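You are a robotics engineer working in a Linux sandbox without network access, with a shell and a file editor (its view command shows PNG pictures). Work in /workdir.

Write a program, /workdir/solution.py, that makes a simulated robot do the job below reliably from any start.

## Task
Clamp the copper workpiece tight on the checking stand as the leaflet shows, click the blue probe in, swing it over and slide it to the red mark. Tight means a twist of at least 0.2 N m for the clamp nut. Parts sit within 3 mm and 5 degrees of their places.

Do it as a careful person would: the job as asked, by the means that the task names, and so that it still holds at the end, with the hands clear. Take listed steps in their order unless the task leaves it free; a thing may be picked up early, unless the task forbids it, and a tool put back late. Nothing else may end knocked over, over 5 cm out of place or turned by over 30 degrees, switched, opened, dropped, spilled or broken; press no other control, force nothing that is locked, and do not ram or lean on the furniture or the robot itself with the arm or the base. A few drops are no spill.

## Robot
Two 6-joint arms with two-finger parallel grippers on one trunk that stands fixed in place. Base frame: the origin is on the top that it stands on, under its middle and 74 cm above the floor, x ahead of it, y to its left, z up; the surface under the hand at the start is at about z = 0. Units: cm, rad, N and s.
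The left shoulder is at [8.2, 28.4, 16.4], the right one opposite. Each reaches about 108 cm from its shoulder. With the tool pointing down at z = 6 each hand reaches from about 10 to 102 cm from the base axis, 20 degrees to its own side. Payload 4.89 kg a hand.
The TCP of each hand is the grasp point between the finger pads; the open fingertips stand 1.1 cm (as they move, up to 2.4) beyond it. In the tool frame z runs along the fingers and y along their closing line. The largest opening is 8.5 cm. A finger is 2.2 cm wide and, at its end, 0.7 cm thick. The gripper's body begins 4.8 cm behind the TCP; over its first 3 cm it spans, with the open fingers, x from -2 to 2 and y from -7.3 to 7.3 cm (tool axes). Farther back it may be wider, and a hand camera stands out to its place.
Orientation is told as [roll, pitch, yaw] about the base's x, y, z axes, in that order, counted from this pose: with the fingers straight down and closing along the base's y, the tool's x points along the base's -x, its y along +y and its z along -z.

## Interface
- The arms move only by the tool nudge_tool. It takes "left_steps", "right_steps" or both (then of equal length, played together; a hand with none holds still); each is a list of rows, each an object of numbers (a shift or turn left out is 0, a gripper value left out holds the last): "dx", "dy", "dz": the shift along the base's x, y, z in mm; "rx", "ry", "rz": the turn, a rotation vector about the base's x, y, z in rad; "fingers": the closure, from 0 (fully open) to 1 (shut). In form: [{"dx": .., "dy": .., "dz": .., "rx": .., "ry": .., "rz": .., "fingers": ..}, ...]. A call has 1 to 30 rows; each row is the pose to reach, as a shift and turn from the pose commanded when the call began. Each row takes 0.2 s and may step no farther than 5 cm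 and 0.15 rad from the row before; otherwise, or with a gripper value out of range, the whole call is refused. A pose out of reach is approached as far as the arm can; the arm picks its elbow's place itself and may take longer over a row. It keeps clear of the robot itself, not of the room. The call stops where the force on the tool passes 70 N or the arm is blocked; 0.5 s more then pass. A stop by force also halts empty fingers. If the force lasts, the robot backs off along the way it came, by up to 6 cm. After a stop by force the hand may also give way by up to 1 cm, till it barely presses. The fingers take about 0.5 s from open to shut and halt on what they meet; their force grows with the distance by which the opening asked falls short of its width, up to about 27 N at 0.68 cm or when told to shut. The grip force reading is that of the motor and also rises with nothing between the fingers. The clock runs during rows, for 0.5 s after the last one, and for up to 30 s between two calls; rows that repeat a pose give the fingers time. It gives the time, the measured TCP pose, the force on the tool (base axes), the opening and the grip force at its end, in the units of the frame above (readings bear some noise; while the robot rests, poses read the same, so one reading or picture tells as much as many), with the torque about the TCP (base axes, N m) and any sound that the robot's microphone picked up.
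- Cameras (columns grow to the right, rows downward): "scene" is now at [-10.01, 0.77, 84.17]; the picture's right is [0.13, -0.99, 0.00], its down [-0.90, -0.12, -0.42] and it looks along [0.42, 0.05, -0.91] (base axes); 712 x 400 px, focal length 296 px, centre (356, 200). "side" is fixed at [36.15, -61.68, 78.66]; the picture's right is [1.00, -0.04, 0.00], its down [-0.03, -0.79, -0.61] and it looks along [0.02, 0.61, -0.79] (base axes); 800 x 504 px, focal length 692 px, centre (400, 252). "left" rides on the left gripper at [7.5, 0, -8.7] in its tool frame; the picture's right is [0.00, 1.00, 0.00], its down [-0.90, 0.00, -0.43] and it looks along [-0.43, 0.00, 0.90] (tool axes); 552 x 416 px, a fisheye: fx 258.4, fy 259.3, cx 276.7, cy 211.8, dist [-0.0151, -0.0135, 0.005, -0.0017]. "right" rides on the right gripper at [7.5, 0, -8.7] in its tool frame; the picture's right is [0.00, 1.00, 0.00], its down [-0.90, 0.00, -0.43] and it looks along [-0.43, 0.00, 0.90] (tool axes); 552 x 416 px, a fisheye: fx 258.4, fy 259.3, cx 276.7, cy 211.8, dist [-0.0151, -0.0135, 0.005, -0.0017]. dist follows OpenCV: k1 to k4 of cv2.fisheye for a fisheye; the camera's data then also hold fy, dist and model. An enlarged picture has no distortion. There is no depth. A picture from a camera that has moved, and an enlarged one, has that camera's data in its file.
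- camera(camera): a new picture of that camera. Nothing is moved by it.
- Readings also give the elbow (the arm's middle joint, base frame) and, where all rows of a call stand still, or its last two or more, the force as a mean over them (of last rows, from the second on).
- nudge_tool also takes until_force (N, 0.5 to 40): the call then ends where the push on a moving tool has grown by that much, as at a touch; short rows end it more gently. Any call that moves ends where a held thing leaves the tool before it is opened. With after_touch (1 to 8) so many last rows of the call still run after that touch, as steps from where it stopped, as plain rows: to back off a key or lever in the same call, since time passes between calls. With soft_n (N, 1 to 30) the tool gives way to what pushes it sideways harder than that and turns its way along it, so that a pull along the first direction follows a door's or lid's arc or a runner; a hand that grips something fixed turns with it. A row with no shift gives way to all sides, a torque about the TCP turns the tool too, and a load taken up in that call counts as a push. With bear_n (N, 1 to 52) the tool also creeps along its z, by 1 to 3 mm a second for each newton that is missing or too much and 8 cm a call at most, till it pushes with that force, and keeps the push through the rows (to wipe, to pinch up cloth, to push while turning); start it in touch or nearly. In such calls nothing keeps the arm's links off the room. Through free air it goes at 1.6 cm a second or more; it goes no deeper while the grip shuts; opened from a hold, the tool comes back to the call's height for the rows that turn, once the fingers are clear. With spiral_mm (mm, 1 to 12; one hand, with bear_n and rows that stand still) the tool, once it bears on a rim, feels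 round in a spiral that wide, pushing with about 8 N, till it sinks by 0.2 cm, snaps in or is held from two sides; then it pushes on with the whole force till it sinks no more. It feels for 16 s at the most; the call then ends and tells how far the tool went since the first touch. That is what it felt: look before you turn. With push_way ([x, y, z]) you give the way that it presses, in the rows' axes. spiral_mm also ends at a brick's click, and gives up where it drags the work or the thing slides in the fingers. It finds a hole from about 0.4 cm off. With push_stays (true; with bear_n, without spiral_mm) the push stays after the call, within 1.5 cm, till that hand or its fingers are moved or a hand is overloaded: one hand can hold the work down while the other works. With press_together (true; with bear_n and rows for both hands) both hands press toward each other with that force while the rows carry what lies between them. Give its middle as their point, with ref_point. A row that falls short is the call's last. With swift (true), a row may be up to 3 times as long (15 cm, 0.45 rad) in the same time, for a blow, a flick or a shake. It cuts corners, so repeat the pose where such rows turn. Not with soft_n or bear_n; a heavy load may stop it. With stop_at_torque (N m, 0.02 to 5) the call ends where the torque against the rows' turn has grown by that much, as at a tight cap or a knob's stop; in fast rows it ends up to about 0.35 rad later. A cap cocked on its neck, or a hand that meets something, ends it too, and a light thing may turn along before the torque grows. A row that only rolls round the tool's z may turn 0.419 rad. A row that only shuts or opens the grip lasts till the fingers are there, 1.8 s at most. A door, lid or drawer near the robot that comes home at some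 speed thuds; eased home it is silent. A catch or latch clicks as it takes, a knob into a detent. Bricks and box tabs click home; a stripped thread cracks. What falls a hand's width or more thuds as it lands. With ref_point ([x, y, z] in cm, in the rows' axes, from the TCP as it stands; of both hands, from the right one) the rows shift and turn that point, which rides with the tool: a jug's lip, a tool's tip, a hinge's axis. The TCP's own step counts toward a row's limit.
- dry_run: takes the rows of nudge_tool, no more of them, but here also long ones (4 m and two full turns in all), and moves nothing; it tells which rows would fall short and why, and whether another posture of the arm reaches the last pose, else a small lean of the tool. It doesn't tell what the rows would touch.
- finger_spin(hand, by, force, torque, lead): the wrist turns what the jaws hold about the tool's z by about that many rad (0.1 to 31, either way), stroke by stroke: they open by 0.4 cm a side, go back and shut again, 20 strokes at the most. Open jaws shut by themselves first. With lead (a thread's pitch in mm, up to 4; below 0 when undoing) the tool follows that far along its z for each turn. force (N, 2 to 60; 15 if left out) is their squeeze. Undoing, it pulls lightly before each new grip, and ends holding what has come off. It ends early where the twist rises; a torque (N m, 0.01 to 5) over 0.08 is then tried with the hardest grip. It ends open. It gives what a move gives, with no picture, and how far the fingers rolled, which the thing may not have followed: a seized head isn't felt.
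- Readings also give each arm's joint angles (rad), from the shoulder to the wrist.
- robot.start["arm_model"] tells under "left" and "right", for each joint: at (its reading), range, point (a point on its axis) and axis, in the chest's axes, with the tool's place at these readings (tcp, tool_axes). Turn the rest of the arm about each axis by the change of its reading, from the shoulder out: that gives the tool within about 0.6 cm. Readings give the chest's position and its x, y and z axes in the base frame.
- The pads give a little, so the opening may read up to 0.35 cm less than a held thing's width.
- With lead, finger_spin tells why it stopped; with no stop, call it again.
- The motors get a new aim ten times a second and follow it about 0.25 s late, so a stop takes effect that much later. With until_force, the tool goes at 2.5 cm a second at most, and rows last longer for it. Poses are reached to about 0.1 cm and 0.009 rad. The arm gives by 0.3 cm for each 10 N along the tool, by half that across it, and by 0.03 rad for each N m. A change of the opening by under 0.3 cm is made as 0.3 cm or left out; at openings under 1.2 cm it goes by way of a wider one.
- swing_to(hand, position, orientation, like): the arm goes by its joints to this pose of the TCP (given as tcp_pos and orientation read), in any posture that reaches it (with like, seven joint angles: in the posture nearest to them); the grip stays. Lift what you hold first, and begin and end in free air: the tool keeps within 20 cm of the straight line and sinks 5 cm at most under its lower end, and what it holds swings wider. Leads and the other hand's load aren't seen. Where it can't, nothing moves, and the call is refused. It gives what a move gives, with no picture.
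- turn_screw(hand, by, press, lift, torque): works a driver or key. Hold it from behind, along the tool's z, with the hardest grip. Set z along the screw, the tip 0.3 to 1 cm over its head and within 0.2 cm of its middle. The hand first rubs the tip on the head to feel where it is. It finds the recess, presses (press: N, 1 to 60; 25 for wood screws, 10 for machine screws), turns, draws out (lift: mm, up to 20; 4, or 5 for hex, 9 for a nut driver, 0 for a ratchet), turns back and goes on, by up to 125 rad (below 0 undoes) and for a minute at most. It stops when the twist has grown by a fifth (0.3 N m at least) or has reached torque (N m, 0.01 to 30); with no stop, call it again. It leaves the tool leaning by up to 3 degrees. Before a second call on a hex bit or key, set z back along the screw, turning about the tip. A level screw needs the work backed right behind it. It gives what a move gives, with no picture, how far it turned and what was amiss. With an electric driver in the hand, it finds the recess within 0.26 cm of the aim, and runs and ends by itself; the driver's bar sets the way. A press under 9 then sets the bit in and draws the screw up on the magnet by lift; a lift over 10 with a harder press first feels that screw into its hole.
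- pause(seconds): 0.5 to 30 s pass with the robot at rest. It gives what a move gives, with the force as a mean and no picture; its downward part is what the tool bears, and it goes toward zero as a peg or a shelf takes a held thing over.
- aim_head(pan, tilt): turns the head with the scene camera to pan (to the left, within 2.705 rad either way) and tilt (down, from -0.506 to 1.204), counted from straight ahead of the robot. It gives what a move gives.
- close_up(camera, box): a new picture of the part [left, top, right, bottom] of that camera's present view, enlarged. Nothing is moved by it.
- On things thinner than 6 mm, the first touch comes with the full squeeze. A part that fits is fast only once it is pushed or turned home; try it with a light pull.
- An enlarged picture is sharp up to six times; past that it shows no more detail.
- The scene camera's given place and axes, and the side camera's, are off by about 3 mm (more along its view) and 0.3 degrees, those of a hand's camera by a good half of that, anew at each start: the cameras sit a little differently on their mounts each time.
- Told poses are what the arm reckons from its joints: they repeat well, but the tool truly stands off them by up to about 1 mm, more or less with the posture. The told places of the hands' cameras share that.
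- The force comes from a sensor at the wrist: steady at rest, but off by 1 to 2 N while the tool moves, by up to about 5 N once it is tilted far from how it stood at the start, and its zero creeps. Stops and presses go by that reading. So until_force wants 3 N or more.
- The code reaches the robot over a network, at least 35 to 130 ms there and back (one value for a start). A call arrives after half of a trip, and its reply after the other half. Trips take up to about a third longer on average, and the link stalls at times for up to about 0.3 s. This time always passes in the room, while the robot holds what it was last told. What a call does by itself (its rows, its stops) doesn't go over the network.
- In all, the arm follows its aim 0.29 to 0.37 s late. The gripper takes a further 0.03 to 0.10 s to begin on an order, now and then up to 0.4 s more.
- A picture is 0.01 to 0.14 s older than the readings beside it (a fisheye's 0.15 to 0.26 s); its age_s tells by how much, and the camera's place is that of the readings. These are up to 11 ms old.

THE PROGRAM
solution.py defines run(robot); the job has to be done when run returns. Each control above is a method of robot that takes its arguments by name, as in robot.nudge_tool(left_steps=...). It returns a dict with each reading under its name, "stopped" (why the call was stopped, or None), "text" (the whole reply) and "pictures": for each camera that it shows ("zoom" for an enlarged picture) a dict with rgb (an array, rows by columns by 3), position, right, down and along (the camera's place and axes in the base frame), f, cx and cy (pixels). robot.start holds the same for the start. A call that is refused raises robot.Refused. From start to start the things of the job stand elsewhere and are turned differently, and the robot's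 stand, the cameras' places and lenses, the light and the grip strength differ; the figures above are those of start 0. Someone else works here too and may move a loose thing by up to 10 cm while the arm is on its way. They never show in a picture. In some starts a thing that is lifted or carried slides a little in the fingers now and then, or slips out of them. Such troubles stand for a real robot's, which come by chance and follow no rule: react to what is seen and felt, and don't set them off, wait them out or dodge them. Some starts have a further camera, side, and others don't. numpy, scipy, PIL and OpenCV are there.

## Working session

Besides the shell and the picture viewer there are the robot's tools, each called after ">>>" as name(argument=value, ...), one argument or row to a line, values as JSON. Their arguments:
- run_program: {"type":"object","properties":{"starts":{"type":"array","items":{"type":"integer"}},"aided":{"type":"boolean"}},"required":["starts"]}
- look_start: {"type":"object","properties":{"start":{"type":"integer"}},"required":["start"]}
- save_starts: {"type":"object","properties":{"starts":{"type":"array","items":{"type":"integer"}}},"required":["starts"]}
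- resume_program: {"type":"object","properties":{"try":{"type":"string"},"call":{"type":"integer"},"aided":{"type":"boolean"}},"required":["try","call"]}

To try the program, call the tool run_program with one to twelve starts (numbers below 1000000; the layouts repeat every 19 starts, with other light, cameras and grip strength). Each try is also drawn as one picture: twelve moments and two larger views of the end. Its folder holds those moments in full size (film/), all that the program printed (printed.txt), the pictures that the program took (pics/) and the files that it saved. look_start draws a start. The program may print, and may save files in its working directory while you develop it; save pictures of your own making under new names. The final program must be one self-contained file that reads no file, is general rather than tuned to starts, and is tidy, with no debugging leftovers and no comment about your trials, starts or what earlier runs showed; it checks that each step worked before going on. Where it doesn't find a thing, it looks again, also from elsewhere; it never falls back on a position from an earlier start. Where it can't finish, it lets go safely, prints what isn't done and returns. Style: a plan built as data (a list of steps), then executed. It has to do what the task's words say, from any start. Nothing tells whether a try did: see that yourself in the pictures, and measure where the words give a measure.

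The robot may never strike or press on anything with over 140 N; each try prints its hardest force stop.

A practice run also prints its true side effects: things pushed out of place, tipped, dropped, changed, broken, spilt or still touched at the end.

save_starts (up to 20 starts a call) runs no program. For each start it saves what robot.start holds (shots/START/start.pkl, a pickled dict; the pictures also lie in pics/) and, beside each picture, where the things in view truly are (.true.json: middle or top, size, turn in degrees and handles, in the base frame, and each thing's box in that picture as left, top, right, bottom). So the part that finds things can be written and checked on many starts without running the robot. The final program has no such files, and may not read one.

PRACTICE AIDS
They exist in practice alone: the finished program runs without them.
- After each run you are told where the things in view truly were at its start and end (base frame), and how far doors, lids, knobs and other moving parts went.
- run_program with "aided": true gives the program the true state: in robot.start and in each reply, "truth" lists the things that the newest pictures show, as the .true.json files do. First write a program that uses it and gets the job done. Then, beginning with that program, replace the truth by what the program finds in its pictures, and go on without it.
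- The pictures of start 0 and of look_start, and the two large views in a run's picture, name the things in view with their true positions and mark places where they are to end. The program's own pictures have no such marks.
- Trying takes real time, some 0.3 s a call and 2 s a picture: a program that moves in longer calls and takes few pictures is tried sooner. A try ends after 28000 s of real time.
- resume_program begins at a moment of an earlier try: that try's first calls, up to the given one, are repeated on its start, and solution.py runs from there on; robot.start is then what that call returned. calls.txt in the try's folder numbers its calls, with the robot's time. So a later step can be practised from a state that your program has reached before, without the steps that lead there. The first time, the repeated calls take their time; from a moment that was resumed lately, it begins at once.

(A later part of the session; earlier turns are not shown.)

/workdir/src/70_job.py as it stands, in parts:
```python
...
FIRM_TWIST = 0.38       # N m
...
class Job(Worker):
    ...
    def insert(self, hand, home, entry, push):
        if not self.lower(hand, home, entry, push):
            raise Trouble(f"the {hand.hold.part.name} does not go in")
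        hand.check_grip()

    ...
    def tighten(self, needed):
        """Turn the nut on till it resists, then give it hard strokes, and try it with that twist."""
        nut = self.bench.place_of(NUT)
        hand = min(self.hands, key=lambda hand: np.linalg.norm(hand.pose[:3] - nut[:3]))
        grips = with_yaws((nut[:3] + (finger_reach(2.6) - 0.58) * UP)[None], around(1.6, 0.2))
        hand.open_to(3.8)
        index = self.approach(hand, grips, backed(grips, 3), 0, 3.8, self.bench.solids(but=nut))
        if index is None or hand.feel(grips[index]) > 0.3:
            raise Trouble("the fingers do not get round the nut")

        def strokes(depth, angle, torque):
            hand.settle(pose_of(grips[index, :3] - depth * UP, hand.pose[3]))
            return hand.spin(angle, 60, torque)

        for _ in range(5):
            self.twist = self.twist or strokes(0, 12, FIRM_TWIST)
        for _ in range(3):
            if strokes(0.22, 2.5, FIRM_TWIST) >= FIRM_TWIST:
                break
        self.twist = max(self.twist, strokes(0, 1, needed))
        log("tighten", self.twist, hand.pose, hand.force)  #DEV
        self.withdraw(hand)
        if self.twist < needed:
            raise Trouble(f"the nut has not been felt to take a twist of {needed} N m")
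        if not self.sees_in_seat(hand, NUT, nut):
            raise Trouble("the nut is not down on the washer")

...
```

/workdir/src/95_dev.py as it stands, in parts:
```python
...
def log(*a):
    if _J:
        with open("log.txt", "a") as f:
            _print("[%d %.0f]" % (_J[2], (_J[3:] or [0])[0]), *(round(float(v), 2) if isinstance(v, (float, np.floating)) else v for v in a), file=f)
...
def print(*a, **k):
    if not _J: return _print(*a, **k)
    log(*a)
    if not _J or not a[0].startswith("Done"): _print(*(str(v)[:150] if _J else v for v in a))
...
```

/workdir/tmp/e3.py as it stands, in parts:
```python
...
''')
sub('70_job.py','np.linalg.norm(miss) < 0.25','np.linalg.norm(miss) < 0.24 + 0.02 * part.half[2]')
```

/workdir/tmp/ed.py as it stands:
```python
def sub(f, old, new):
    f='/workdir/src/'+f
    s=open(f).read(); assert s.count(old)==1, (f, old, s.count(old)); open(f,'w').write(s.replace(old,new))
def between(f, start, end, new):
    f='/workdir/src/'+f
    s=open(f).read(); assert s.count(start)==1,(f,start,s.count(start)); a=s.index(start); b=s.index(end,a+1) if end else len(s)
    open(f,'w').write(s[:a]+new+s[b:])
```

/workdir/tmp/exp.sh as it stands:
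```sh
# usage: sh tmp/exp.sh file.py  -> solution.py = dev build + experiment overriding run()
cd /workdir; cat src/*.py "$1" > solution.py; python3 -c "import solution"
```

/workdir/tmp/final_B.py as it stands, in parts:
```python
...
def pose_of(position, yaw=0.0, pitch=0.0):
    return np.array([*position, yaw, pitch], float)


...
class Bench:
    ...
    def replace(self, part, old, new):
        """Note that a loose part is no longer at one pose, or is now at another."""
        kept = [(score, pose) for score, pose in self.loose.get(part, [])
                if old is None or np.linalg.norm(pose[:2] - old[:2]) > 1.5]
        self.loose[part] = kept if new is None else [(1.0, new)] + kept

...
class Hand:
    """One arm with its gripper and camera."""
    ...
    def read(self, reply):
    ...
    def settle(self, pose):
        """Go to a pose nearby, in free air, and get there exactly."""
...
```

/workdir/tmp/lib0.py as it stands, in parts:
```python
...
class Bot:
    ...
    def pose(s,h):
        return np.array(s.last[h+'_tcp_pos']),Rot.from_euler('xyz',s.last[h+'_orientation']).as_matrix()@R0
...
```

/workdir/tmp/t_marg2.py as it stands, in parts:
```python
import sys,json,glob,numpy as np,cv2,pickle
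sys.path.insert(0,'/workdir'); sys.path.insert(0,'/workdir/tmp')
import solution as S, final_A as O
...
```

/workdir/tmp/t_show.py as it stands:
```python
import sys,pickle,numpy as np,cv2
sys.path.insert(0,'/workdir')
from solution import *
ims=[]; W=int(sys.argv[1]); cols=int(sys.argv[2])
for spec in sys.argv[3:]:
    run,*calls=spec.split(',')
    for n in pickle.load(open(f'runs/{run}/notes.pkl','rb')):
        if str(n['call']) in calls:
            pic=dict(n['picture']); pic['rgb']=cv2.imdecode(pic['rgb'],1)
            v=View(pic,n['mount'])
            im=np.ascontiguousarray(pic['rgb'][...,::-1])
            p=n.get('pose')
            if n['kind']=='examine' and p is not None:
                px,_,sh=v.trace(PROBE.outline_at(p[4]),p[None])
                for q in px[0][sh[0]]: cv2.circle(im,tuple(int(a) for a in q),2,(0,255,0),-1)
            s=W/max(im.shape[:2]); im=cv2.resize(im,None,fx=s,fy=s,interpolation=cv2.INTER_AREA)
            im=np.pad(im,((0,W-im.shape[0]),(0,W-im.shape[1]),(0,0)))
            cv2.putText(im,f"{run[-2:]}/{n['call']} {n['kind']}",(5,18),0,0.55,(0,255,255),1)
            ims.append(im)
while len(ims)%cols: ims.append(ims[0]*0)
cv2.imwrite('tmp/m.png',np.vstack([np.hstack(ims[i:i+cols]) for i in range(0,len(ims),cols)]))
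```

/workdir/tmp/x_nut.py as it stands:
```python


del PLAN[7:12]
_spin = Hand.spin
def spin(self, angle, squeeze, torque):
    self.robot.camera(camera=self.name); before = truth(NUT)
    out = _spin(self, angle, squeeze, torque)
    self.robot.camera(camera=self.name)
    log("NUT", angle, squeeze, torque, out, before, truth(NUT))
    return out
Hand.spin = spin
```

```bash
cd /workdir; cp tmp/final_B.py solution.py; for s in 622 623 626; do echo == $s; grep -E "spin text|NUT|tighten|spin " runs/070_start$s/log.txt | cut -c1-330; done; grep -E "gripped" runs/070_start62*/log.txt | cut -c1-170 | tail -22
```

```text
== 622
[246 445] spin text ['fingers rolled: 12.008', 'strokes: 6'] [([33.0, -3.9, 4.8], -62.0, 0)] 6.59
[247 445] NUT 12 15 0.38 0.0 [([33.0, -3.9, 5.0], -94.0, 0)] [([33.0, -3.9, 4.8], -62.0, 0)]
[247 445] spin 0.0 [ 0.08  0.01 -0.37  0.57  0.02] [-0.2  0.3 -0.3]
[249 487] spin text ['fingers rolled: 12.008', 'strokes: 5'] [([33.0, -3.9, 4.5], -30.0, 0)] 6.34
[250 487] NUT 12 15 0.38 0.0 [([33.0, -3.9, 4.8], -62.0, 0)] [([33.0, -3.9, 4.5], -30.0, 0)]
[250 487] spin 0.0 [ 0.05 -0.01 -0.62 -2.   -0.02] [ 0.2 -0.2 -0.5]
[256 548] spin text ['fingers rolled: 9.791', 'strokes: 6', 'stopped: it turns too hard, or the strokes slip, at about 0.26 N m'] [([33.0, -3.9, 4.3], 127.0, 0)] 5.96
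[257 548] NUT 12 15 0.38 0.26 [([33.0, -3.9, 4.5], -30.0, 0)] [([33.0, -3.9, 4.3], 127.0, 0)]
[257 548] spin 0.26 [ 0.   -0.02 -1.    0.44  0.02] [ 0.4  0.1 -0.9]
[271 582] spin text ['fingers rolled: 2.496', 'strokes: 3'] [([33.0, -3.9, 4.3], 126.0, 0)] 5.97
[272 582] NUT 2.5 60 0.38 0.0 [([33.0, -3.9, 4.3], 127.0, 0)] [([33.0, -3.9, 4.3], 126.0, 0)]
[278 606] spin text ['fingers rolled: 2.496', 'strokes: 3'] [([33.0, -3.9, 4.3], 117.0, 0)] 5.93
[279 606] NUT 2.5 60 0.38 0.0 [([33.0, -3.9, 4.3], 126.0, 0)] [([33.0, -3.9, 4.3], 117.0, 0)]
[285 628] spin text ['fingers rolled: 2.496', 'strokes: 2'] [([33.0, -3.9, 4.3], 115.0, 0)] 5.9
[286 628] NUT 2.5 60 0.38 0.0 [([33.0, -3.9, 4.3], 117.0, 0)] [([33.0, -3.9, 4.3], 115.0, 0)]
[292 646] spin text ['fingers rolled: 0.279', 'strokes: 2', 'stopped: the twist at the wrist rose to the torque asked for'] [([33.0, -3.9, 4.3], 115.0, 0)] 6.14
[293 646] NUT 1 60 0.2 0.2 [([33.0, -3.9, 4.3], 115.0, 0)] [([33.0, -3.9, 4.3], 115.0, 0)]
[293 646] tighten 0.26 [33.16 -3.89  6.14 -2.86 -0.  ] [ 1.  -0.4 -0.7]
[296 649] Done: tighten the nut.
== 623
[329 562] spin text ['fingers rolled: 12.008', 'strokes: 6'] [([28.0, -8.9, 4.8], 152.0, 0)] 6.83
[330 562] NUT 12 15 0.38 0.0 [([28.0, -8.9, 5.0], 119.0, 0)] [([28.0, -8.9, 4.8], 152.0, 0)]
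[330 562] spin 0.0 [-0.03 -0.15 -0.26  0.56  0.01] [ 1.  -0.7  1.4]
[332 613] spin text ['fingers rolled: 12.008', 'strokes: 6'] [([28.0, -8.9, 4.5], -174.0, 0)] 6.58
[333 613] NUT 12 15 0.38 0.0 [([28.0, -8.9, 4.8], 152.0, 0)] [([28.0, -8.9, 4.5], -174.0, 0)]
[333 613] spin 0.0 [-0.05 -0.16 -0.51  1.13  0.02] [ 1.  -1.5  1.1]
[335 671] spin text ['fingers rolled: 9.861', 'strokes: 7', 'stopped: it turns too hard, or the strokes slip, at about 0.32 N m'] [([28.0, -8.9, 4.3], -20.0, 0)] 6.39
[336 671] NUT 12 15 0.38 0.32 [([28.0, -8.9, 4.5], -174.0, 0)] [([28.0, -8.9, 4.3], -20.0, 0)]
[336 671] spin 0.32 [-0.05 -0.17 -0.7   0.5   0.01] [ 1.  -1.2  0.7]
[350 703] spin text ['fingers rolled: 2.496', 'strokes: 3'] [([28.0, -8.9, 4.3], -49.0, 0)] 5.94
[351 703] NUT 2.5 60 0.38 0.0 [([28.0, -8.9, 4.3], -20.0, 0)] [([28.0, -8.9, 4.3], -49.0, 0)]
[357 726] spin text ['fingers rolled: 2.496', 'strokes: 3'] [([28.0, -8.9, 4.3], -52.0, 0)] 5.92
[358 726] NUT 2.5 60 0.38 0.0 [([28.0, -8.9, 4.3], -49.0, 0)] [([28.0, -8.9, 4.3], -52.0, 0)]
[364 751] spin text ['fingers rolled: 2.496', 'strokes: 3'] [([28.0, -8.9, 4.3], -56.0, 0)] 5.95
[365 751] NUT 2.5 60 0.38 0.0 [([28.0, -8.9, 4.3], -52.0, 0)] [([28.0, -8.9, 4.3], -56.0, 0)]
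[369 765] spin text ['fingers rolled: 0.017', 'strokes: 2', 'stopped: the twist at the wrist rose to the torque asked for'] [([28.0, -8.9, 4.3], -56.0, 0)] 6.18
[370 765] NUT 1 60 0.2 0.2 [([28.0, -8.9, 4.3], -56.0, 0)] [([28.0, -8.9, 4.3], -56.0, 0)]
[370 765] tighten 0.32 [28.09 -8.85  6.18 -2.41  0.  ] [ 0.7 -0.8  1. ]
[373 768] Done: tighten the nut.
== 626
[417 733] spin text ['fingers rolled: 12.008', 'strokes: 6'] [([28.0, -8.9, 4.8], 75.0, 0)] 6.7
[418 733] NUT 12 15 0.38 0.0 [([28.0, -8.9, 5.0], 43.0, 0)] [([28.0, -8.9, 4.8], 75.0, 0)]
[418 733] spin 0.0 [-0.01  0.09 -0.28  0.57  0.  ] [0.4 0.4 0.8]
[420 774] spin text ['fingers rolled: 12.008', 'strokes: 5'] [([28.0, -8.9, 4.5], 108.0, 0)] 6.49
[421 774] NUT 12 15 0.38 0.0 [([28.0, -8.9, 4.8], 75.0, 0)] [([28.0, -8.9, 4.5], 108.0, 0)]
[421 774] spin 0.0 [ 0.    0.05 -0.49 -2.   -0.02] [-0.5  1.4 -0.9]
[423 832] spin text ['fingers rolled: 9.844', 'strokes: 6', 'stopped: it turns too hard, or the strokes slip, at about 0.29 N m'] [([28.0, -8.9, 4.3], -96.0, 0)] 6.29
[424 832] NUT 12 15 0.38 0.29 [([28.0, -8.9, 4.5], 108.0, 0)] [([28.0, -8.9, 4.3], -96.0, 0)]
[424 832] spin 0.29 [ 0.    0.05 -0.69  0.41  0.01] [-0.5  1.2 -0.4]
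[438 857] spin text ['fingers rolled: 2.496', 'strokes: 2'] [([28.0, -8.9, 4.3], -97.0, 0)] 5.94
[439 857] NUT 2.5 60 0.38 0.0 [([28.0, -8.9, 4.3], -96.0, 0)] [([28.0, -8.9, 4.3], -97.0, 0)]
[445 878] spin text ['fingers rolled: 2.496', 'strokes: 2'] [([28.0, -8.9, 4.3], -98.0, 0)] 5.95
[446 878] NUT 2.5 60 0.38 0.0 [([28.0, -8.9, 4.3], -97.0, 0)] [([28.0, -8.9, 4.3], -98.0, 0)]
[452 909] spin text ['fingers rolled: 2.496', 'strokes: 3'] [([28.0, -8.9, 4.3], -100.0, 0)] 5.96
[453 909] NUT 2.5 60 0.38 0.0 [([28.0, -8.9, 4.3], -98.0, 0)] [([28.0, -8.9, 4.3], -100.0, 0)]
[459 926] spin text ['fingers rolled: 0.0', 'strokes: 2', 'stopped: the twist at the wrist rose to the torque asked for'] [([28.0, -8.9, 4.3], -100.0, 0)] 6.05
[460 926] NUT 1 60 0.2 0.2 [([28.0, -8.9, 4.3], -100.0, 0)] [([28.0, -8.9, 4.3], -100.0, 0)]
[460 926] tighten 0.29 [27.97 -8.81  6.05 -1.12 -0.01] [-0.4  1.1 -0.3]
[463 929] Done: tighten the nut.
runs/070_start622/log.txt:[77 122] gripped [24.82  9.5   4.21 -0.   -0.  ] [-0.01  0.01 -0.07 -0.   -0.  ] 0.99 [ 0.8 -0.4  0. ] [24.2, 0.0]
runs/070_start622/log.txt:[113 177] gripped [38.73 10.67  4.27 -0.01 -0.  ] [ 0.01  0.01 -0.01 -0.01 -0.  ] 0.99 [ 1.2 -0.6  0.9] [25.3, 0.1]
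runs/070_start622/log.txt:[152 248] gripped [17.76 -9.42  2.49  0.39 -0.01] [-0.02 -0.01 -0.01  0.   -0.01] 4.35 [-0.5  0.8  0.1] [0.0, 24.7]
runs/070_start622/log.txt:[190 310] gripped [44.63 10.55  4.27 -0.    0.01] [ 0.01  0.    0.01 -0.    0.01] 2.61 [ 0.4 -1.   0.7] [24.7, 0.1]
runs/070_start622/log.txt:[226 365] gripped [28.03  0.38  2.66  0.    0.  ] [-0.04  0.02 -0.02  0.    0.  ] 2.61 [ 0.9  0.1 -0.1] [25.0, 0.0]
runs/070_start623/log.txt:[77 118] gripped [47.15 18.09  4.22  0.01 -0.  ] [-0.04 -0.01 -0.06  0.01 -0.  ] 1.0 [ 0.2 -0.1  0.9] [36.1, 0.1]
runs/070_start623/log.txt:[111 169] gripped [24.57 17.69  4.23 -0.01 -0.  ] [ 0.05 -0.   -0.05 -0.01 -0.  ] 1.0 [-0.2 -0.4  0.5] [35.7, 0.0]
runs/070_start623/log.txt:[157 264] gripped [27.28  9.51  2.59  1.04  0.8 ] [-0.03 -0.04  0.    0.    0.  ] 1.0 [ 0.  -1.9  0.8] [35.6, 0.1]
runs/070_start623/log.txt:[199 318] gripped [34.08 15.99  4.28 -0.   -0.  ] [ 0.04  0.   -0.   -0.   -0.  ] 1.0 [ 0.2 -0.5  1.1] [35.9, 0.0]
runs/070_start623/log.txt:[236 377] gripped [16.25  2.63  2.53 -0.62  0.  ] [ 0.   -0.07  0.03  0.    0.  ] 4.36 [ 0.7 -1.5  0.8] [35.8, 0.0]
runs/070_start623/log.txt:[273 437] gripped [39.63  5.46  4.25 -0.4   0.  ] [ 0.   -0.05 -0.01 -0.    0.  ] 2.6 [ 0.6 -1.   1.6] [35.4, 0.0]
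runs/070_start623/log.txt:[308 486] gripped [38.11  0.57  2.67 -1.59 -0.01] [-0.04  0.1  -0.01  0.01 -0.01] 2.56 [ 0.2 -1.   0.3] [35.9, 0.0]
runs/070_start626/log.txt:[78 126] gripped [ 13.79 -17.82   4.27   0.    -0.  ] [-0.01  0.04 -0.01  0.   -0.  ] 1.01 [-0.2  0.5 -0.2] [0.0, 26.2]
runs/070_start626/log.txt:[116 188] gripped [42.87 19.01  4.31 -0.01 -0.  ] [ 0.01  0.05  0.03 -0.01 -0.  ] 1.01 [-0.1 -0.1  0.5] [25.8, 0.1]
runs/070_start626/log.txt:[150 247] gripped [ 9.04 17.45  2.89  1.52 -0.  ] [-0.01  0.02  0.39  0.   -0.  ] 5.77 [-0.2 -0.2  0.1] [0.0, 0.1]
runs/070_start626/log.txt:[194 319] gripped [ 9.05 17.17  2.7  -1.61  0.2 ] [0.01 0.01 0.03 0.   0.  ] 4.37 [ 0.5 -0.4  0.4] [26.0, 0.1]
runs/070_start626/log.txt:[228 377] gripped [33.99 19.95  2.55 -1.56 -0.01] [ 0.01 -0.01  0.05  0.01 -0.01] 4.37 [-1.6  0.6  3.8] [25.8, 0.1]
runs/070_start626/log.txt:[271 448] gripped [33.97 19.89  2.56 -1.56  0.  ] [ 0.03 -0.05  0.06 -0.    0.  ] 0.0 [ 0.4 -0.4  0.5] [19.8, 0.2]
runs/070_start626/log.txt:[313 520] gripped [41.57 15.87  2.51 -1.62  0.  ] [ 0.01 -0.02  0.01  0.    0.  ] 4.37 [-0.6 -0.6  1.4] [26.1, 0.1]
runs/070_start626/log.txt:[359 597] gripped [39.58  5.45  4.28 -0.6   0.01] [ 0.06  0.06  0.02 -0.    0.01] 2.61 [ 0.  -0.5  0.5] [26.2, 0.0]
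runs/070_start626/log.txt:[398 657] gripped [19.08 -5.26  2.72 -0.    0.  ] [ 0.04  0.08  0.04 -0.    0.  ] 2.61 [-0.3  1.8  0.7] [0.0, 25.7]
```

```bash
cd /workdir; sed -n 421,440p runs/070_start626/calls.txt | tr '\n' ';'; sed -n '/^\[42[3-9]/,/^\[440/p' runs/070_start626/log.txt | cut -c1-160
cat > tmp/x_nut2.py <<'E'


VARIANT = __V__
def run(robot):
    import builtins
    P = builtins.print
    hand = Hand(robot, "right", [])
    if hand.pose[2] > 15: hand = Hand(robot, "left", [])
    def yaw():
        out = robot.camera(camera=hand.name)
        return [(t["yaw"]) for t in out["truth"] if t["name"] in ("clamp nut", "clamp washer")]
    P("start", hand.pose, hand.width, yaw())
    xy = hand.pose[:2].copy()
    for z, dx, by in VARIANT:
        hand.settle(pose_of((xy[0] + dx, xy[1], z), hand.pose[3]))
        t = hand.spin(by, 60, 0.38)
        P(z, dx, by, t, yaw(), hand.pose, hand.force, [l for l in hand.text.split("\n") if l.startswith(("strokes", "stopped", "heard"))])
E
cat > tmp/v.sh <<'E'
sed "s/__V__/$1/" tmp/x_nut2.py > tmp/x_nut3.py; sh tmp/exp.sh tmp/x_nut3.py
E
sh tmp/v.sh '[(5.75,0,2.5)]*3+[(5.65,0,2.5)]*3'
```

```text
421 774.5 s camera;422 774.6 s camera;423 832.5 s finger_spin;424 832.7 s camera;425 834.2 s nudge_tool;426 835.4 s pause;427 835.5 s close_up;428 836.7 s nudge_tool;429 836.9 s dry_run;430 837.0 s dry_run;431 840.2 s nudge_tool;432 843.1 s nudge_tool;433 844.1 s nudge_tool;434 845.0 s nudge_tool;435 846.0 s nudge_tool;436 846.9 s nudge_tool;437 847.1 s camera;438 857.3 s finger_spin;439 857.4 s camera;440 858.4 s nudge_tool;[423 832] spin text ['fingers rolled: 9.844', 'strokes: 6', 'stopped: it turns too hard, or the strokes slip, at about 0.29 N m'] [([28.0, -8.9, 4.3], -96.0, 0)
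[424 832] NUT 12 15 0.38 0.29 [([28.0, -8.9, 4.5], 108.0, 0)] [([28.0, -8.9, 4.3], -96.0, 0)]
[424 832] spin 0.29 [ 0.    0.05 -0.69  0.41  0.01] [-0.5  1.2 -0.4]
[427 835] seated nut 0.9 [ 0.   -0.02  0.05  0.    0.  ]
[427 835] Done: screw the nut on.
[431 840] approach right [27.9  -8.97  6.15  1.2   0.  ] room 0.89 cost 0.85 try 0
[438 857] spin text ['fingers rolled: 2.496', 'strokes: 2'] [([28.0, -8.9, 4.3], -97.0, 0)] 5.94
[439 857] NUT 2.5 60 0.38 0.0 [([28.0, -8.9, 4.3], -96.0, 0)] [([28.0, -8.9, 4.3], -97.0, 0)]
[445 878] spin text ['fingers rolled: 2.496', 'strokes: 2'] [([28.0, -8.9, 4.3], -98.0, 0)] 5.95
[446 878] NUT 2.5 60 0.38 0.0 [([28.0, -8.9, 4.3], -97.0, 0)] [([28.0, -8.9, 4.3], -98.0, 0)]
[452 909] spin text ['fingers rolled: 2.496', 'strokes: 3'] [([28.0, -8.9, 4.3], -100.0, 0)] 5.96
[453 909] NUT 2.5 60 0.38 0.0 [([28.0, -8.9, 4.3], -98.0, 0)] [([28.0, -8.9, 4.3], -100.0, 0)]
[459 926] spin text ['fingers rolled: 0.0', 'strokes: 2', 'stopped: the twist at the wrist rose to the torque asked for'] [([28.0, -8.9, 4.3], -100.0, 0)] 6.05
[460 926] NUT 1 60 0.2 0.2 [([28.0, -8.9, 4.3], -100.0, 0)] [([28.0, -8.9, 4.3], -100.0, 0)]
[460 926] tighten 0.29 [27.97 -8.81  6.05 -1.12 -0.01] [-0.4  1.1 -0.3]
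[463 929] seated nut 0.92 [0.04 0.04 0.09 0.   0.  ]
[463 929] Done: tighten the nut.
[467 938] Done: clear the hands.
[467 938] The job is done.
```

>>> resume_program(
  try="070_start626",
  call=436,
  aided=true,
)

```text
start 626: the program crashed; ended at 847 s after 0 calls; force stops 0; side effects: none; picture: runs/071_start626/film.png
truly, at the start (base frame, cm): locating pin middle [42.8, 19.0, 1.5], turned -2.0 degrees; locating pin middle [13.8, -17.8, 1.5], turned -48.0 degrees; copper test workpiece middle [9.1, 17.5, 0.8], turned 87.0 degrees; clamp washer middle [39.5, 5.5, 2.1], turned -90.0 degrees; clamp nut middle [19.1, -5.3, 0.8], turned 45.0 degrees; gauging probe middle [22.0, -28.0, 6.6], turned -90.0 degrees; probe leaflet middle [56.4, -3.3, 13.3], turned -91.0 degrees; swing arm middle [37.3, -20.3, 8.0], turned to 80.0 degrees (shut 0.0, open 80.0); probe slide middle [35.9, -21.8, 7.9], slid to 0.0 (shut 0.0, open 4.2); notebook middle [55.0, 30.0, 0.7], turned -84.0 degrees
truly, at the end (base frame, cm): locating pin middle [28.0, -5.7, 2.1], turned -70.0 degrees; locating pin middle [28.0, -15.3, 2.1], turned -49.0 degrees; copper test workpiece middle [27.9, -10.5, 2.8], turned -90.0 degrees; clamp washer middle [27.9, -8.9, 3.4], turned -136.0 degrees; clamp nut middle [28.0, -8.9, 4.3], turned -96.0 degrees; gauging probe middle [22.0, -28.0, 6.6], turned -90.0 degrees; swing arm middle [37.3, -20.3, 8.0], turned to 80.0 degrees (shut 0.0, open 80.0); probe slide middle [35.9, -21.8, 7.9], slid to 0.0 (shut 0.0, open 4.2); probe leaflet middle [56.4, -3.3, 13.3], turned -91.0 degrees; scrap tray middle [31.0, -50.8, 1.5], turned -90.0 degrees; notebook middle [55.0, 30.0, 0.7], turned -84.0 degrees
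truly, parts that move: swing arm turns from 0 (shut) to 80 (open) degrees: 80 at the start, 80 to 80 on the way, 80 at the end; probe slide slides from 0 (shut) to 42 (open) mm: 0 at the start, 0 to 0 on the way, 0 at the end
Traceback (most recent call last):
  File "solution.py", line 1983, in run
    hand = Hand(robot, "right", [])
  File "solution.py", line 994, in __init__
    self.lens = robot.start["pictures"][name]
                ~~~~~~~~~~~~~~~~~~~~~~~^^^^^^
KeyError: 'right'
```

```bash
cd /workdir; python3 - <<'E'
s=open('tmp/x_nut2.py').read()
s=s.replace('''    hand = Hand(robot, "right", [])
    if hand.pose[2] > 15: hand = Hand(robot, "left", [])
''','''    for name, side in (("right", -1), ("left", 1)):
        hand = Hand.__new__(Hand)
        hand.robot, hand.name, hand.sounds, hand.side, hand.hold = robot, name, [], side, None
        hand.read(robot.start)
        if hand.pose[2] < 15: break
''')
open('tmp/x_nut2.py','w').write(s)
E
sh tmp/v.sh '[(5.75,0,2.5)]*3+[(5.65,0,2.5)]*3'
```

```text
(no output)
```

>>> resume_program(
  try="070_start626",
  call=436,
  aided=true,
)

```text
start 626: the program ran to its end; ended at 998 s after 37 calls; force stops 0; side effects: none; picture: runs/072_start626/film.png
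truly, at the start (base frame, cm): locating pin middle [42.8, 19.0, 1.5], turned -2.0 degrees; locating pin middle [13.8, -17.8, 1.5], turned -48.0 degrees; copper test workpiece middle [9.1, 17.5, 0.8], turned 87.0 degrees; clamp washer middle [39.5, 5.5, 2.1], turned -90.0 degrees; clamp nut middle [19.1, -5.3, 0.8], turned 45.0 degrees; gauging probe middle [22.0, -28.0, 6.6], turned -90.0 degrees; probe leaflet middle [56.4, -3.3, 13.3], turned -91.0 degrees; swing arm middle [37.3, -20.3, 8.0], turned to 80.0 degrees (shut 0.0, open 80.0); probe slide middle [35.9, -21.8, 7.9], slid to 0.0 (shut 0.0, open 4.2); notebook middle [55.0, 30.0, 0.7], turned -84.0 degrees
truly, at the end (base frame, cm): locating pin middle [28.0, -5.7, 2.1], turned -71.0 degrees; locating pin middle [28.0, -15.3, 2.1], turned -49.0 degrees; copper test workpiece middle [27.9, -10.5, 2.8], turned -90.0 degrees; clamp washer middle [28.0, -8.9, 3.4], turned -138.0 degrees; clamp nut middle [28.0, -8.9, 4.3], turned -120.0 degrees; gauging probe middle [22.0, -28.0, 6.6], turned -90.0 degrees; swing arm middle [37.3, -20.3, 8.0], turned to 80.0 degrees (shut 0.0, open 80.0); probe slide middle [35.9, -21.8, 7.9], slid to 0.0 (shut 0.0, open 4.2); probe leaflet middle [56.4, -3.3, 13.3], turned -91.0 degrees; scrap tray middle [31.0, -50.8, 1.5], turned -90.0 degrees; notebook middle [55.0, 30.0, 0.7], turned -84.0 degrees
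truly, parts that move: swing arm turns from 0 (shut) to 80 (open) degrees: 80 at the start, 80 to 80 on the way, 80 at the end; probe slide slides from 0 (shut) to 42 (open) mm: 0 at the start, 0 to 0 on the way, 0 at the end
start [27.93 -8.92  5.87  1.2   0.  ] 3.94 [-136.0, -96.0]
5.75 0 2.5 0.0 [-137.0, -113.0] [27.97 -8.85  5.84 -1.3  -0.01] [-1.3  1.1 -0.1] ['strokes: 2']
5.75 0 2.5 0.0 [-137.0, -114.0] [27.97 -8.91  5.94 -1.68  0.01] [-0.2  1.2 -0.3] ['strokes: 2']
5.75 0 2.5 0.0 [-137.0, -117.0] [28.   -8.93  5.92 -1.03 -0.  ] [-0.1  0.5  0.1] ['strokes: 3']
5.65 0 2.5 0.0 [-138.0, -120.0] [27.95 -8.62  5.92 -1.4  -0.  ] [-0.9  1.5  0. ] ['strokes: 2']
5.65 0 2.5 0.0 [-138.0, -120.0] [27.99 -8.79  6.   -1.77  0.01] [-0.6  1.2 -1.2] ['strokes: 2']
5.65 0 2.5 0.0 [-138.0, -120.0] [27.97 -8.9   5.97 -1.13  0.  ] [-1.1  0.6  0. ] ['strokes: 3']
```

```bash
cd /workdir; python3 - <<'E'
import glob,re
R={}
for f in sorted(glob.glob('runs/0[3-6]*/log.txt')):
    t=open(f).read()
    g=[max(float(a),float(b)) for a,b in re.findall(r'gripped .* 2\.\d+ \[.*?\] \[([\d.]+), ([\d.]+)\]',t)]
    tw=re.findall(r'\] tighten ([\d.]+)',t)
    if g: R[f.split('/')[1]]=(g[-1],tw)
for k,v in sorted(R.items(),key=lambda kv:kv[1][0])[:14]: print(k,v)
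E
python3 - <<'E'
import sys; sys.path.insert(0,'/workdir/tmp')
from ed import *
sub('70_job.py','''        for _ in range(3):
            if strokes(0.22, 2.5, FIRM_TWIST) >= FIRM_TWIST:
                break
''','''        for depth in (0.22, 0.22, 0.22) if self.twist > 1.5 * needed else (0.22, 0.38, 0.38):
            if strokes(depth, 2.5, FIRM_TWIST) >= FIRM_TWIST:
                break
''')
E
cd /workdir; sh tmp/exp.sh tmp/x_nut.py
```

```text
052_start316 (21.8, ['0.23'])
059_start400 (21.9, ['0.2'])
060_start400 (22.1, ['0.25'])
052_start319 (22.7, ['0.23'])
059_start403 (22.7, ['0.26'])
045_start203 (22.9, ['0.25'])
040_start48 (23.1, ['0.3'])
047_start203 (23.1, ['0.27'])
059_start410 (23.8, ['0.2'])
060_start410 (24.0, ['0.25'])
040_start49 (24.6, ['0.25'])
052_start310 (25.2, ['0.25'])
064_start78 (25.5, [])
067_start78 (26.4, [])
```

>>> run_program(
  starts=[400,316,410,319],
  aided=true,
)

```text
start 400: the program ran to its end; ended at 634 s after 295 calls; force stops 0; side effects: none; picture: runs/073_start400/film.png
truly, at the start (base frame, cm): locating pin middle [15.1, -9.7, 1.5], turned 178.0 degrees; locating pin middle [22.9, -2.1, 1.5], turned -150.0 degrees; copper test workpiece middle [17.3, 6.2, 0.8], turned -111.0 degrees; clamp washer middle [44.5, 5.5, 2.1], turned -90.0 degrees; clamp nut middle [36.4, 17.6, 0.8], turned -95.0 degrees; gauging probe middle [27.0, -28.0, 6.6], turned -90.0 degrees; probe leaflet middle [60.8, -5.4, 13.3], turned -87.0 degrees; swing arm middle [42.3, -20.3, 8.0], turned to 80.0 degrees (shut 0.0, open 80.0); probe slide middle [40.9, -21.8, 7.9], slid to 0.0 (shut 0.0, open 4.2); notebook middle [60.0, 30.0, 0.7], turned -84.0 degrees
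truly, at the end (base frame, cm): locating pin middle [33.0, -5.7, 2.1], turned -112.0 degrees; locating pin middle [33.0, -15.3, 2.1], turned -150.0 degrees; copper test workpiece middle [33.0, -10.5, 2.8], turned -90.0 degrees; clamp washer middle [33.0, -8.9, 3.4], turned -137.0 degrees; clamp nut middle [33.0, -8.9, 4.3], turned 90.0 degrees; gauging probe middle [27.0, -28.0, 6.6], turned -90.0 degrees; swing arm middle [42.3, -20.3, 8.0], turned to 80.0 degrees (shut 0.0, open 80.0); probe slide middle [40.9, -21.8, 7.9], slid to 0.0 (shut 0.0, open 4.2); probe leaflet middle [60.8, -5.4, 13.3], turned -87.0 degrees
truly, parts that move: swing arm turns from 0 (shut) to 80 (open) degrees: 80 at the start, 80 to 80 on the way, 80 at the end; probe slide slides from 0 (shut) to 42 (open) mm: 0 at the start, 0 to 0 on the way, 0 at the end
The job is done.

start 316: the program ran to its end; ended at 1121 s after 608 calls; force stops 1, the hardest at 70 N; side effects: none; picture: runs/073_start316/film.png
truly, at the start (base frame, cm): locating pin middle [30.4, 18.8, 1.5], turned -64.0 degrees; locating pin middle [36.9, 9.6, 1.5], turned 30.0 degrees; copper test workpiece middle [25.5, -3.1, 0.8], turned -86.0 degrees; clamp washer middle [44.5, 10.5, 2.1], turned -90.0 degrees; clamp nut middle [17.8, 17.4, 0.8], turned -172.0 degrees; gauging probe middle [27.0, -23.0, 6.6], turned -90.0 degrees; swing arm middle [42.3, -15.3, 8.0], turned to 80.0 degrees (shut 0.0, open 80.0); probe slide middle [40.9, -16.8, 7.9], slid to 0.0 (shut 0.0, open 4.2); notebook middle [60.0, 35.0, 0.7], turned -84.0 degrees; probe leaflet middle [58.6, -1.0, 13.3], turned -86.0 degrees
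truly, at the end (base frame, cm): locating pin middle [33.0, -10.3, 2.1], turned -154.0 degrees; locating pin middle [33.0, -0.7, 2.1], turned -37.0 degrees; copper test workpiece middle [33.0, -5.5, 2.8], turned -90.0 degrees; clamp washer middle [33.0, -3.9, 3.4], turned -98.0 degrees; clamp nut middle [33.0, -3.9, 4.3], turned -96.0 degrees; gauging probe middle [27.0, -23.0, 6.6], turned -90.0 degrees; probe slide middle [40.9, -16.8, 7.9], slid to 0.0 (shut 0.0, open 4.2); swing arm middle [42.3, -15.3, 8.0], turned to 80.0 degrees (shut 0.0, open 80.0); probe leaflet middle [58.6, -1.0, 13.3], turned -86.0 degrees
truly, parts that move: swing arm turns from 0 (shut) to 80 (open) degrees: 80 at the start, 80 to 80 on the way, 80 at the end; probe slide slides from 0 (shut) to 42 (open) mm: 0 at the start, 0 to 0 on the way, 0 at the end
Setback while trying to put the washer on the stud: the left hand was stopped on its way: stopped in row 7 (left hand): the held thing left the tool; 
Setback while trying to put the washer on the stud: the fingers did not get round the washer.
Setback while trying to screw the nut on: the fingers did not get round the nut.
Setback while trying to screw the nut on: the nut has slipped in the fingers.
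The job is done.

start 410: the program ran to its end; ended at 700 s after 322 calls; force stops 0; side effects: none; picture: runs/073_start410/film.png
truly, at the start (base frame, cm): locating pin middle [25.0, 12.6, 1.5], turned -58.0 degrees; locating pin middle [34.3, 6.6, 1.5], turned -180.0 degrees; copper test workpiece middle [21.4, 24.6, 0.8], turned -65.0 degrees; clamp washer middle [44.5, 10.5, 2.1], turned -90.0 degrees; clamp nut middle [30.5, 7.4, 0.8], turned -81.0 degrees; gauging probe middle [27.0, -23.0, 6.6], turned -90.0 degrees; swing arm middle [42.3, -15.3, 8.0], turned to 80.0 degrees (shut 0.0, open 80.0); probe leaflet middle [61.0, -12.6, 13.3], turned -86.0 degrees; probe slide middle [40.9, -16.8, 7.9], slid to 0.0 (shut 0.0, open 4.2); notebook middle [60.0, 35.0, 0.7], turned -84.0 degrees
truly, at the end (base frame, cm): locating pin middle [33.0, -10.3, 2.1], turned -57.0 degrees; locating pin middle [33.0, -0.7, 2.1], turned 112.0 degrees; copper test workpiece middle [33.0, -5.4, 2.8], turned -90.0 degrees; clamp washer middle [33.0, -3.8, 3.4], turned -172.0 degrees; clamp nut middle [33.0, -3.9, 4.3], turned 118.0 degrees; gauging probe middle [27.0, -23.0, 6.6], turned -90.0 degrees; probe slide middle [40.9, -16.8, 7.9], slid to 0.0 (shut 0.0, open 4.2); swing arm middle [42.3, -15.3, 8.0], turned to 80.0 degrees (shut 0.0, open 80.0); probe leaflet middle [61.0, -12.6, 13.3], turned -86.0 degrees
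truly, parts that move: swing arm turns from 0 (shut) to 80 (open) degrees: 80 at the start, 80 to 80 on the way, 80 at the end; probe slide slides from 0 (shut) to 42 (open) mm: 0 at the start, 0 to 0 on the way, 0 at the end
The job is done.

start 319: the program ran to its end; ended at 639 s after 283 calls; force stops 0; side effects: none; picture: runs/073_start319/film.png
truly, at the start (base frame, cm): locating pin middle [47.0, 18.1, 1.5], turned 130.0 degrees; locating pin middle [24.4, 17.7, 1.5], turned -65.0 degrees; copper test workpiece middle [16.1, 2.7, 0.8], turned 145.0 degrees; clamp washer middle [39.5, 5.5, 2.1], turned -90.0 degrees; clamp nut middle [38.1, 0.5, 0.8], turned 117.0 degrees; gauging probe middle [22.0, -28.0, 6.6], turned -90.0 degrees; probe leaflet middle [56.9, -11.0, 13.3], turned -90.0 degrees; swing arm middle [37.3, -20.3, 8.0], turned to 80.0 degrees (shut 0.0, open 80.0); probe slide middle [35.9, -21.8, 7.9], slid to 0.0 (shut 0.0, open 4.2); notebook middle [55.0, 30.0, 0.7], turned -84.0 degrees
truly, at the end (base frame, cm): locating pin middle [28.0, -5.7, 2.1], turned 59.0 degrees; copper test workpiece middle [28.0, -10.5, 2.8], turned -90.0 degrees; clamp washer middle [28.0, -8.9, 3.4], turned -150.0 degrees; clamp nut middle [28.0, -8.9, 4.3], turned -46.0 degrees; gauging probe middle [22.0, -28.0, 6.6], turned -90.0 degrees; swing arm middle [37.3, -20.3, 8.0], turned to 80.0 degrees (shut 0.0, open 80.0); probe slide middle [35.9, -21.8, 7.9], slid to 0.0 (shut 0.0, open 4.2); probe leaflet middle [56.9, -11.0, 13.3], turned -90.0 degrees; notebook middle [55.0, 30.0, 0.7], turned -84.0 degrees
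truly, parts that move: swing arm turns from 0 (shut) to 80 (open) degrees: 80 at the start, 80 to 80 on the way, 80 at the end; probe slide slides from 0 (shut) to 42 (open) mm: 0 at the start, 0 to 0 on the way, 0 at the end
The job is done.
```

```bash
cd /workdir; cp tmp/final_B.py solution.py; for s in 400 316 410 319; do echo == $s; grep -E "\] NUT" runs/073_start$s/log.txt | sed 's/\[(\[[0-9. ,-]*\], //g; s/, 0)\]//g' | cut -c1-100 | tr '\n' ';'; echo; done; grep -n "STOP" runs/073_start316/log.txt | cut -c1-300; grep -B14 -A6 "STOP.*70\|STOP.*force" runs/073_start316/log.txt | cut -c1-260 | tail -50
```

```text
== 400
[245 418] NUT 12 15 0.38 0.0 -107.0 -75.0;[248 468] NUT 12 15 0.38 0.0 -75.0 -45.0;[251 516] NUT 12 15 0.38 0.23 -45.0 115.0;[266 550] NUT 2.5 60 0.38 0.0 115.0 98.0;[273 573] NUT 2.5 60 0.38 0.0 98.0 93.0;[280 598] NUT 2.5 60 0.38 0.0 93.0 90.0;[287 618] NUT 1 60 0.2 0.2 90.0 90.0;
== 316
[561 890] NUT 12 15 0.38 0.0 60.0 93.0;[564 941] NUT 12 15 0.38 0.0 93.0 124.0;[567 1010] NUT 12 15 0.38 0.29 124.0 -79.0;[582 1042] NUT 2.5 60 0.38 0.0 -79.0 -81.0;[589 1067] NUT 2.5 60 0.38 0.0 -81.0 -94.0;[593 1089] NUT 2.5 60 0.38 0.0 -94.0 -96.0;[600 1107] NUT 1 60 0.2 0.2 -96.0 -96.0;
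== 410
[275 481] NUT 12 15 0.38 0.0 -82.0 -49.0;[278 531] NUT 12 15 0.38 0.0 -49.0 -17.0;[281 590] NUT 12 15 0.38 0.27 -17.0 139.0;[296 623] NUT 2.5 60 0.38 0.0 139.0 129.0;[300 642] NUT 2.5 60 0.38 0.0 129.0 123.0;[307 667] NUT 2.5 60 0.38 0.0 123.0 118.0;[314 685] NUT 1 60 0.2 0.2 118.0 118.0;
== 319
[236 422] NUT 12 15 0.38 0.0 119.0 152.0;[239 474] NUT 12 15 0.38 0.0 152.0 -173.0;[242 528] NUT 12 15 0.38 0.23 -173.0 -21.0;[254 559] NUT 2.5 60 0.38 0.0 -21.0 -37.0;[261 583] NUT 2.5 60 0.38 0.0 -37.0 -42.0;[268 607] NUT 2.5 60 0.38 0.0 -42.0 -46.0;[275 625] NUT 1 60 0.2 0.2 -46.0 -46.0;
59:[233 392] STOP nudge_tool stopped in row 7 (left hand): the held thing left the tool; the commanded pose is now the measured one
67:[274 451] STOP nudge_tool stopped in row 1 (left hand): the force on the tool passed its limit at 70 N (the readings are from after the stop); the commanded pose is now the measured one
93:[395 618] STOP nudge_tool stopped in row 1 (left hand): the held thing left the tool; the commanded pose is now the measured one
[210 357] seated workpiece 1.02 [-0.02 -0.07  0.02  0.    0.  ]
[210 357] Done: lay the workpiece on the pins.
[217 371] approach left [44.3  10.39  4.26  0.    0.  ] room 1.16 cost 0.14 try 0
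[219 372] examine washer 1.15 [44.49 10.45  2.1   0.    0.  ] [0.19 0.06 0.   0.   0.  ] [([44.5, 10.5, 2.1], -90.0, 0)]
[227 386] gripped [44.44 10.46  4.25  0.   -0.  ] [-0.05  0.01 -0.01  0.   -0.  ] 2.6 [ 0.5 -0.5  0.6] [21.9, 0.1]
[230 388] hold washer [ 0.04 -0.   -2.15  0.    0.  ] sunk 1.05 [-0.02 -0.01  0.07  0.   -0.  ] askew 1.05 [-0.02 -0.01  0.07  0.   -0.01] False
[233 392] STOP nudge_tool stopped in row 7 (left hand): the held thing left the tool; the commanded pose is now the measured one
[233 392] Setback while trying to put the washer on the stud: the left hand was stopped on its way: stopped in row 7 (left hand): the held thing left the tool; the commanded pose is now the measured one.
[250 406] survey probe [(0.87, [27.0, -23.2, 6.6, 0.0, 0.0])] nut [(0.78, [17.6, 17.2, 0.8, 0.0, 0.0])] washer [(0.86, [42.5, 6.1, 0.2, 0.0, 0.0])]
[256 422] approach left [46.78  6.91 22.    0.    0.  ] room 9.85 cost 0.02 try 0
[258 423] look round [41.53  6.91  0.  ] [(0.96, [42.7, 6.1, 0.2, 0.0, 0.0])]
[263 433] approach left [42.72  6.05  2.48 -1.8   0.  ] room 0.48 cost 2.24 try 0
[265 434] examine washer 0.86 [42.7   6.05  0.2   0.    0.  ] [-0.02 -0.01  0.    0.    0.  ] [([42.7, 6.2, 0.2], -94.0, 0)]
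[273 450] gripped [42.64  6.11  2.75 -1.8   0.  ] [-0.06  0.06  0.27 -0.    0.  ] 0.0 [-1.8  1.   8.6] [12.1, 0.1]
[274 451] STOP nudge_tool stopped in row 1 (left hand): the force on the tool passed its limit at 70 N (the readings are from after the stop); the commanded pose is now the measured one
[275 452] Setback while trying to put the washer on the stud: the fingers did not get round the washer.
[293 468] survey probe [(0.86, [27.0, -23.2, 6.6, 0.0, 0.0])] nut [(0.8, [17.6, 17.2, 0.8, 0.0, 0.0])] washer [(0.9, [43.2, 6.0, 0.2, 0.0, 0.0])]
[299 485] approach left [47.95  6.05 22.    0.    0.  ] room 8.88 cost 0.02 try 0
[301 486] look round [42.7   6.05  0.  ] [(0.98, [43.4, 5.9, 0.2, 0.0, 0.0])]
[305 496] approach left [43.41  5.93  2.48 -1.6   0.  ] room 0.48 cost 2.32 try 0
[307 497] examine washer 0.84 [43.38  5.92  0.2   0.    0.  ] [-0.03 -0.01  0.    0.    0.  ] [([43.4, 6.1, 0.2], -96.0, 0)]
```

```bash
cd /workdir; python3 tmp/t_show.py 420 3 073_start316,258,265,307; sed -n '/^\[30[5-9]/,/^\[420/p' runs/073_start316/log.txt | cut -c1-190 | grep -v "hold \|survey" | head -40
```

```text
[305 496] approach left [43.41  5.93  2.48 -1.6   0.  ] room 0.48 cost 2.32 try 0
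[307 497] examine washer 0.84 [43.38  5.92  0.2   0.    0.  ] [-0.03 -0.01  0.    0.    0.  ] [([43.4, 6.1, 0.2], -96.0, 0)]
[315 512] gripped [43.35  5.93  2.45 -1.6   0.  ] [-0.03  0.01 -0.03 -0.    0.  ] 2.6 [0.4 0.5 0.3] [21.7, 0.1]
[321 520] approach left [32.88 -4.04  5.67 -1.6   0.01] room 0.45 cost 1.18 try 0
[326 528] touch [ 0.03 -0.04  0.95  0.    0.  ] [ 1.5 -0.5 -0.9] True
[328 533] press [ 0.03 -0.04 -0.01  0.    0.  ] [2.8 1.2 3. ] False
[334 538] seated washer 0.97 [-0.    0.03  0.21  0.    0.  ]
[334 538] Done: put the washer on the stud.
[338 544] approach left [17.6  17.19  2.68 -1.6   0.  ] room 0.68 cost 0.78 try 0
[340 545] examine nut 1.04 [17.78 17.32  0.75  0.    0.  ] [0.18 0.13 0.   0.   0.  ] [([17.8, 17.4, 0.8], -172.0, 0)]
[348 560] gripped [17.78 17.29  2.63 -1.59  0.  ] [ 0.   -0.03 -0.05  0.01  0.  ] 0.0 [0.6 0.3 0.5] [12.8, 0.1]
[350 563] Setback while trying to screw the nut on: the fingers did not get round the nut.
[374 590] approach left [23.03 17.32 22.    0.    0.  ] room 17.64 cost 0.03 try 0
[376 591] look round [17.78 17.32  0.  ] [(0.98, [23.1, 15.9, 0.8, 0.0, 0.0])]
[380 597] approach left [23.09 15.93  2.68  0.    0.  ] room 0.68 cost 0.71 try 0
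[382 598] examine nut 1.06 [23.11 15.95  0.75  0.    0.  ] [0.02 0.03 0.   0.   0.  ] [([23.1, 16.0, 0.8], -171.0, 0)]
[390 613] gripped [23.14 15.93  2.72 -0.01 -0.  ] [ 0.03 -0.02  0.04 -0.01 -0.  ] 2.6 [0.7 0.1 1.1] [22.3, 0.0]
[393 616] Setback while trying to screw the nut on: the nut has slipped in the fingers.
[395 618] STOP nudge_tool stopped in row 1 (left hand): the held thing left the tool; the commanded pose is now the measured one
[416 642] approach left [28.35 15.94 22.    0.    0.  ] room 19.55 cost 0.02 try 0
[418 643] look round [23.1  15.94  0.  ] [(0.77, [18.7, 18.4, 0.8, 0.0, 3.1])]
[422 650] approach left [20.04 18.36  2.54  0.    0.8 ] room 0.58 cost 0.85 try 0
[424 652] examine nut 0.87 [18.74 18.44  0.75  0.    3.14] [0.01 0.08 0.   0.   0.  ] [([18.8, 18.5, 0.8], -92.0, 180)]
[432 666] gripped [20.06 18.46  2.53 -0.    0.8 ] [ 0.    0.02 -0.01 -0.   -0.  ] 2.6 [-0.7 -0.8  1.5] [21.3, 0.1]
[435 669] no approach left [19.03  2.89 -1.19 -2.42 -2.34] tries 0 room -4.19
[435 669] no approach left [21.03 -1.11 -1.19 -2.42 -2.34] tries 0 room -4.19
[435 669] no approach left [19.03 -5.11 -1.19 -2.42 -2.34] tries 0 room -4.19
[435 669] no approach left [21.03 -9.11 -1.19 -2.42 -2.34] tries 0 room -4.19
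[435 669] no approach left [ 19.03 -13.11  -1.19  -2.42  -2.34] tries 0 room -4.19
[435 669] no approach left [19.03 10.89 -1.19 -2.42 -2.34] tries 0 room -4.19
[435 669] no approach left [19.03 16.89 -1.19 -2.42 -2.34] tries 0 room -4.19
[435 669] no approach left [39.03 20.89 -1.19 -2.42 -2.34] tries 0 room -4.19
[436 669] no approach left [18.01 -0.24  2.96 -4.71 -0.77] tries 1 room 0.96
[440 669] no approach left [17.99  4.24  2.96 -1.57 -0.77] tries 1 room 0.96
[441 669] no approach left [20.01 -4.24  2.96 -4.71 -0.77] tries 1 room 0.96
[445 682] approach left [19.99  0.24  2.96 -1.57 -0.77] room 0.96 cost 0.49 try 0
[453 695] touch [ 0.02  0.02 -0.06  0.    0.  ] [ 0.4 -0.8  0.9] True
[454 697] press [ 0.02  0.03 -0.07  0.   -0.  ] [ 0.5 -0.8  3.6] False
[455 698] set down [20.01 -1.94  1.31 -1.56  1.57] [ 3.5 -0.7  0. ]
[463 712] approach left [20.02 -3.56  2.7   1.58 -0.55] room 0.59 cost 1.64 try 1
```

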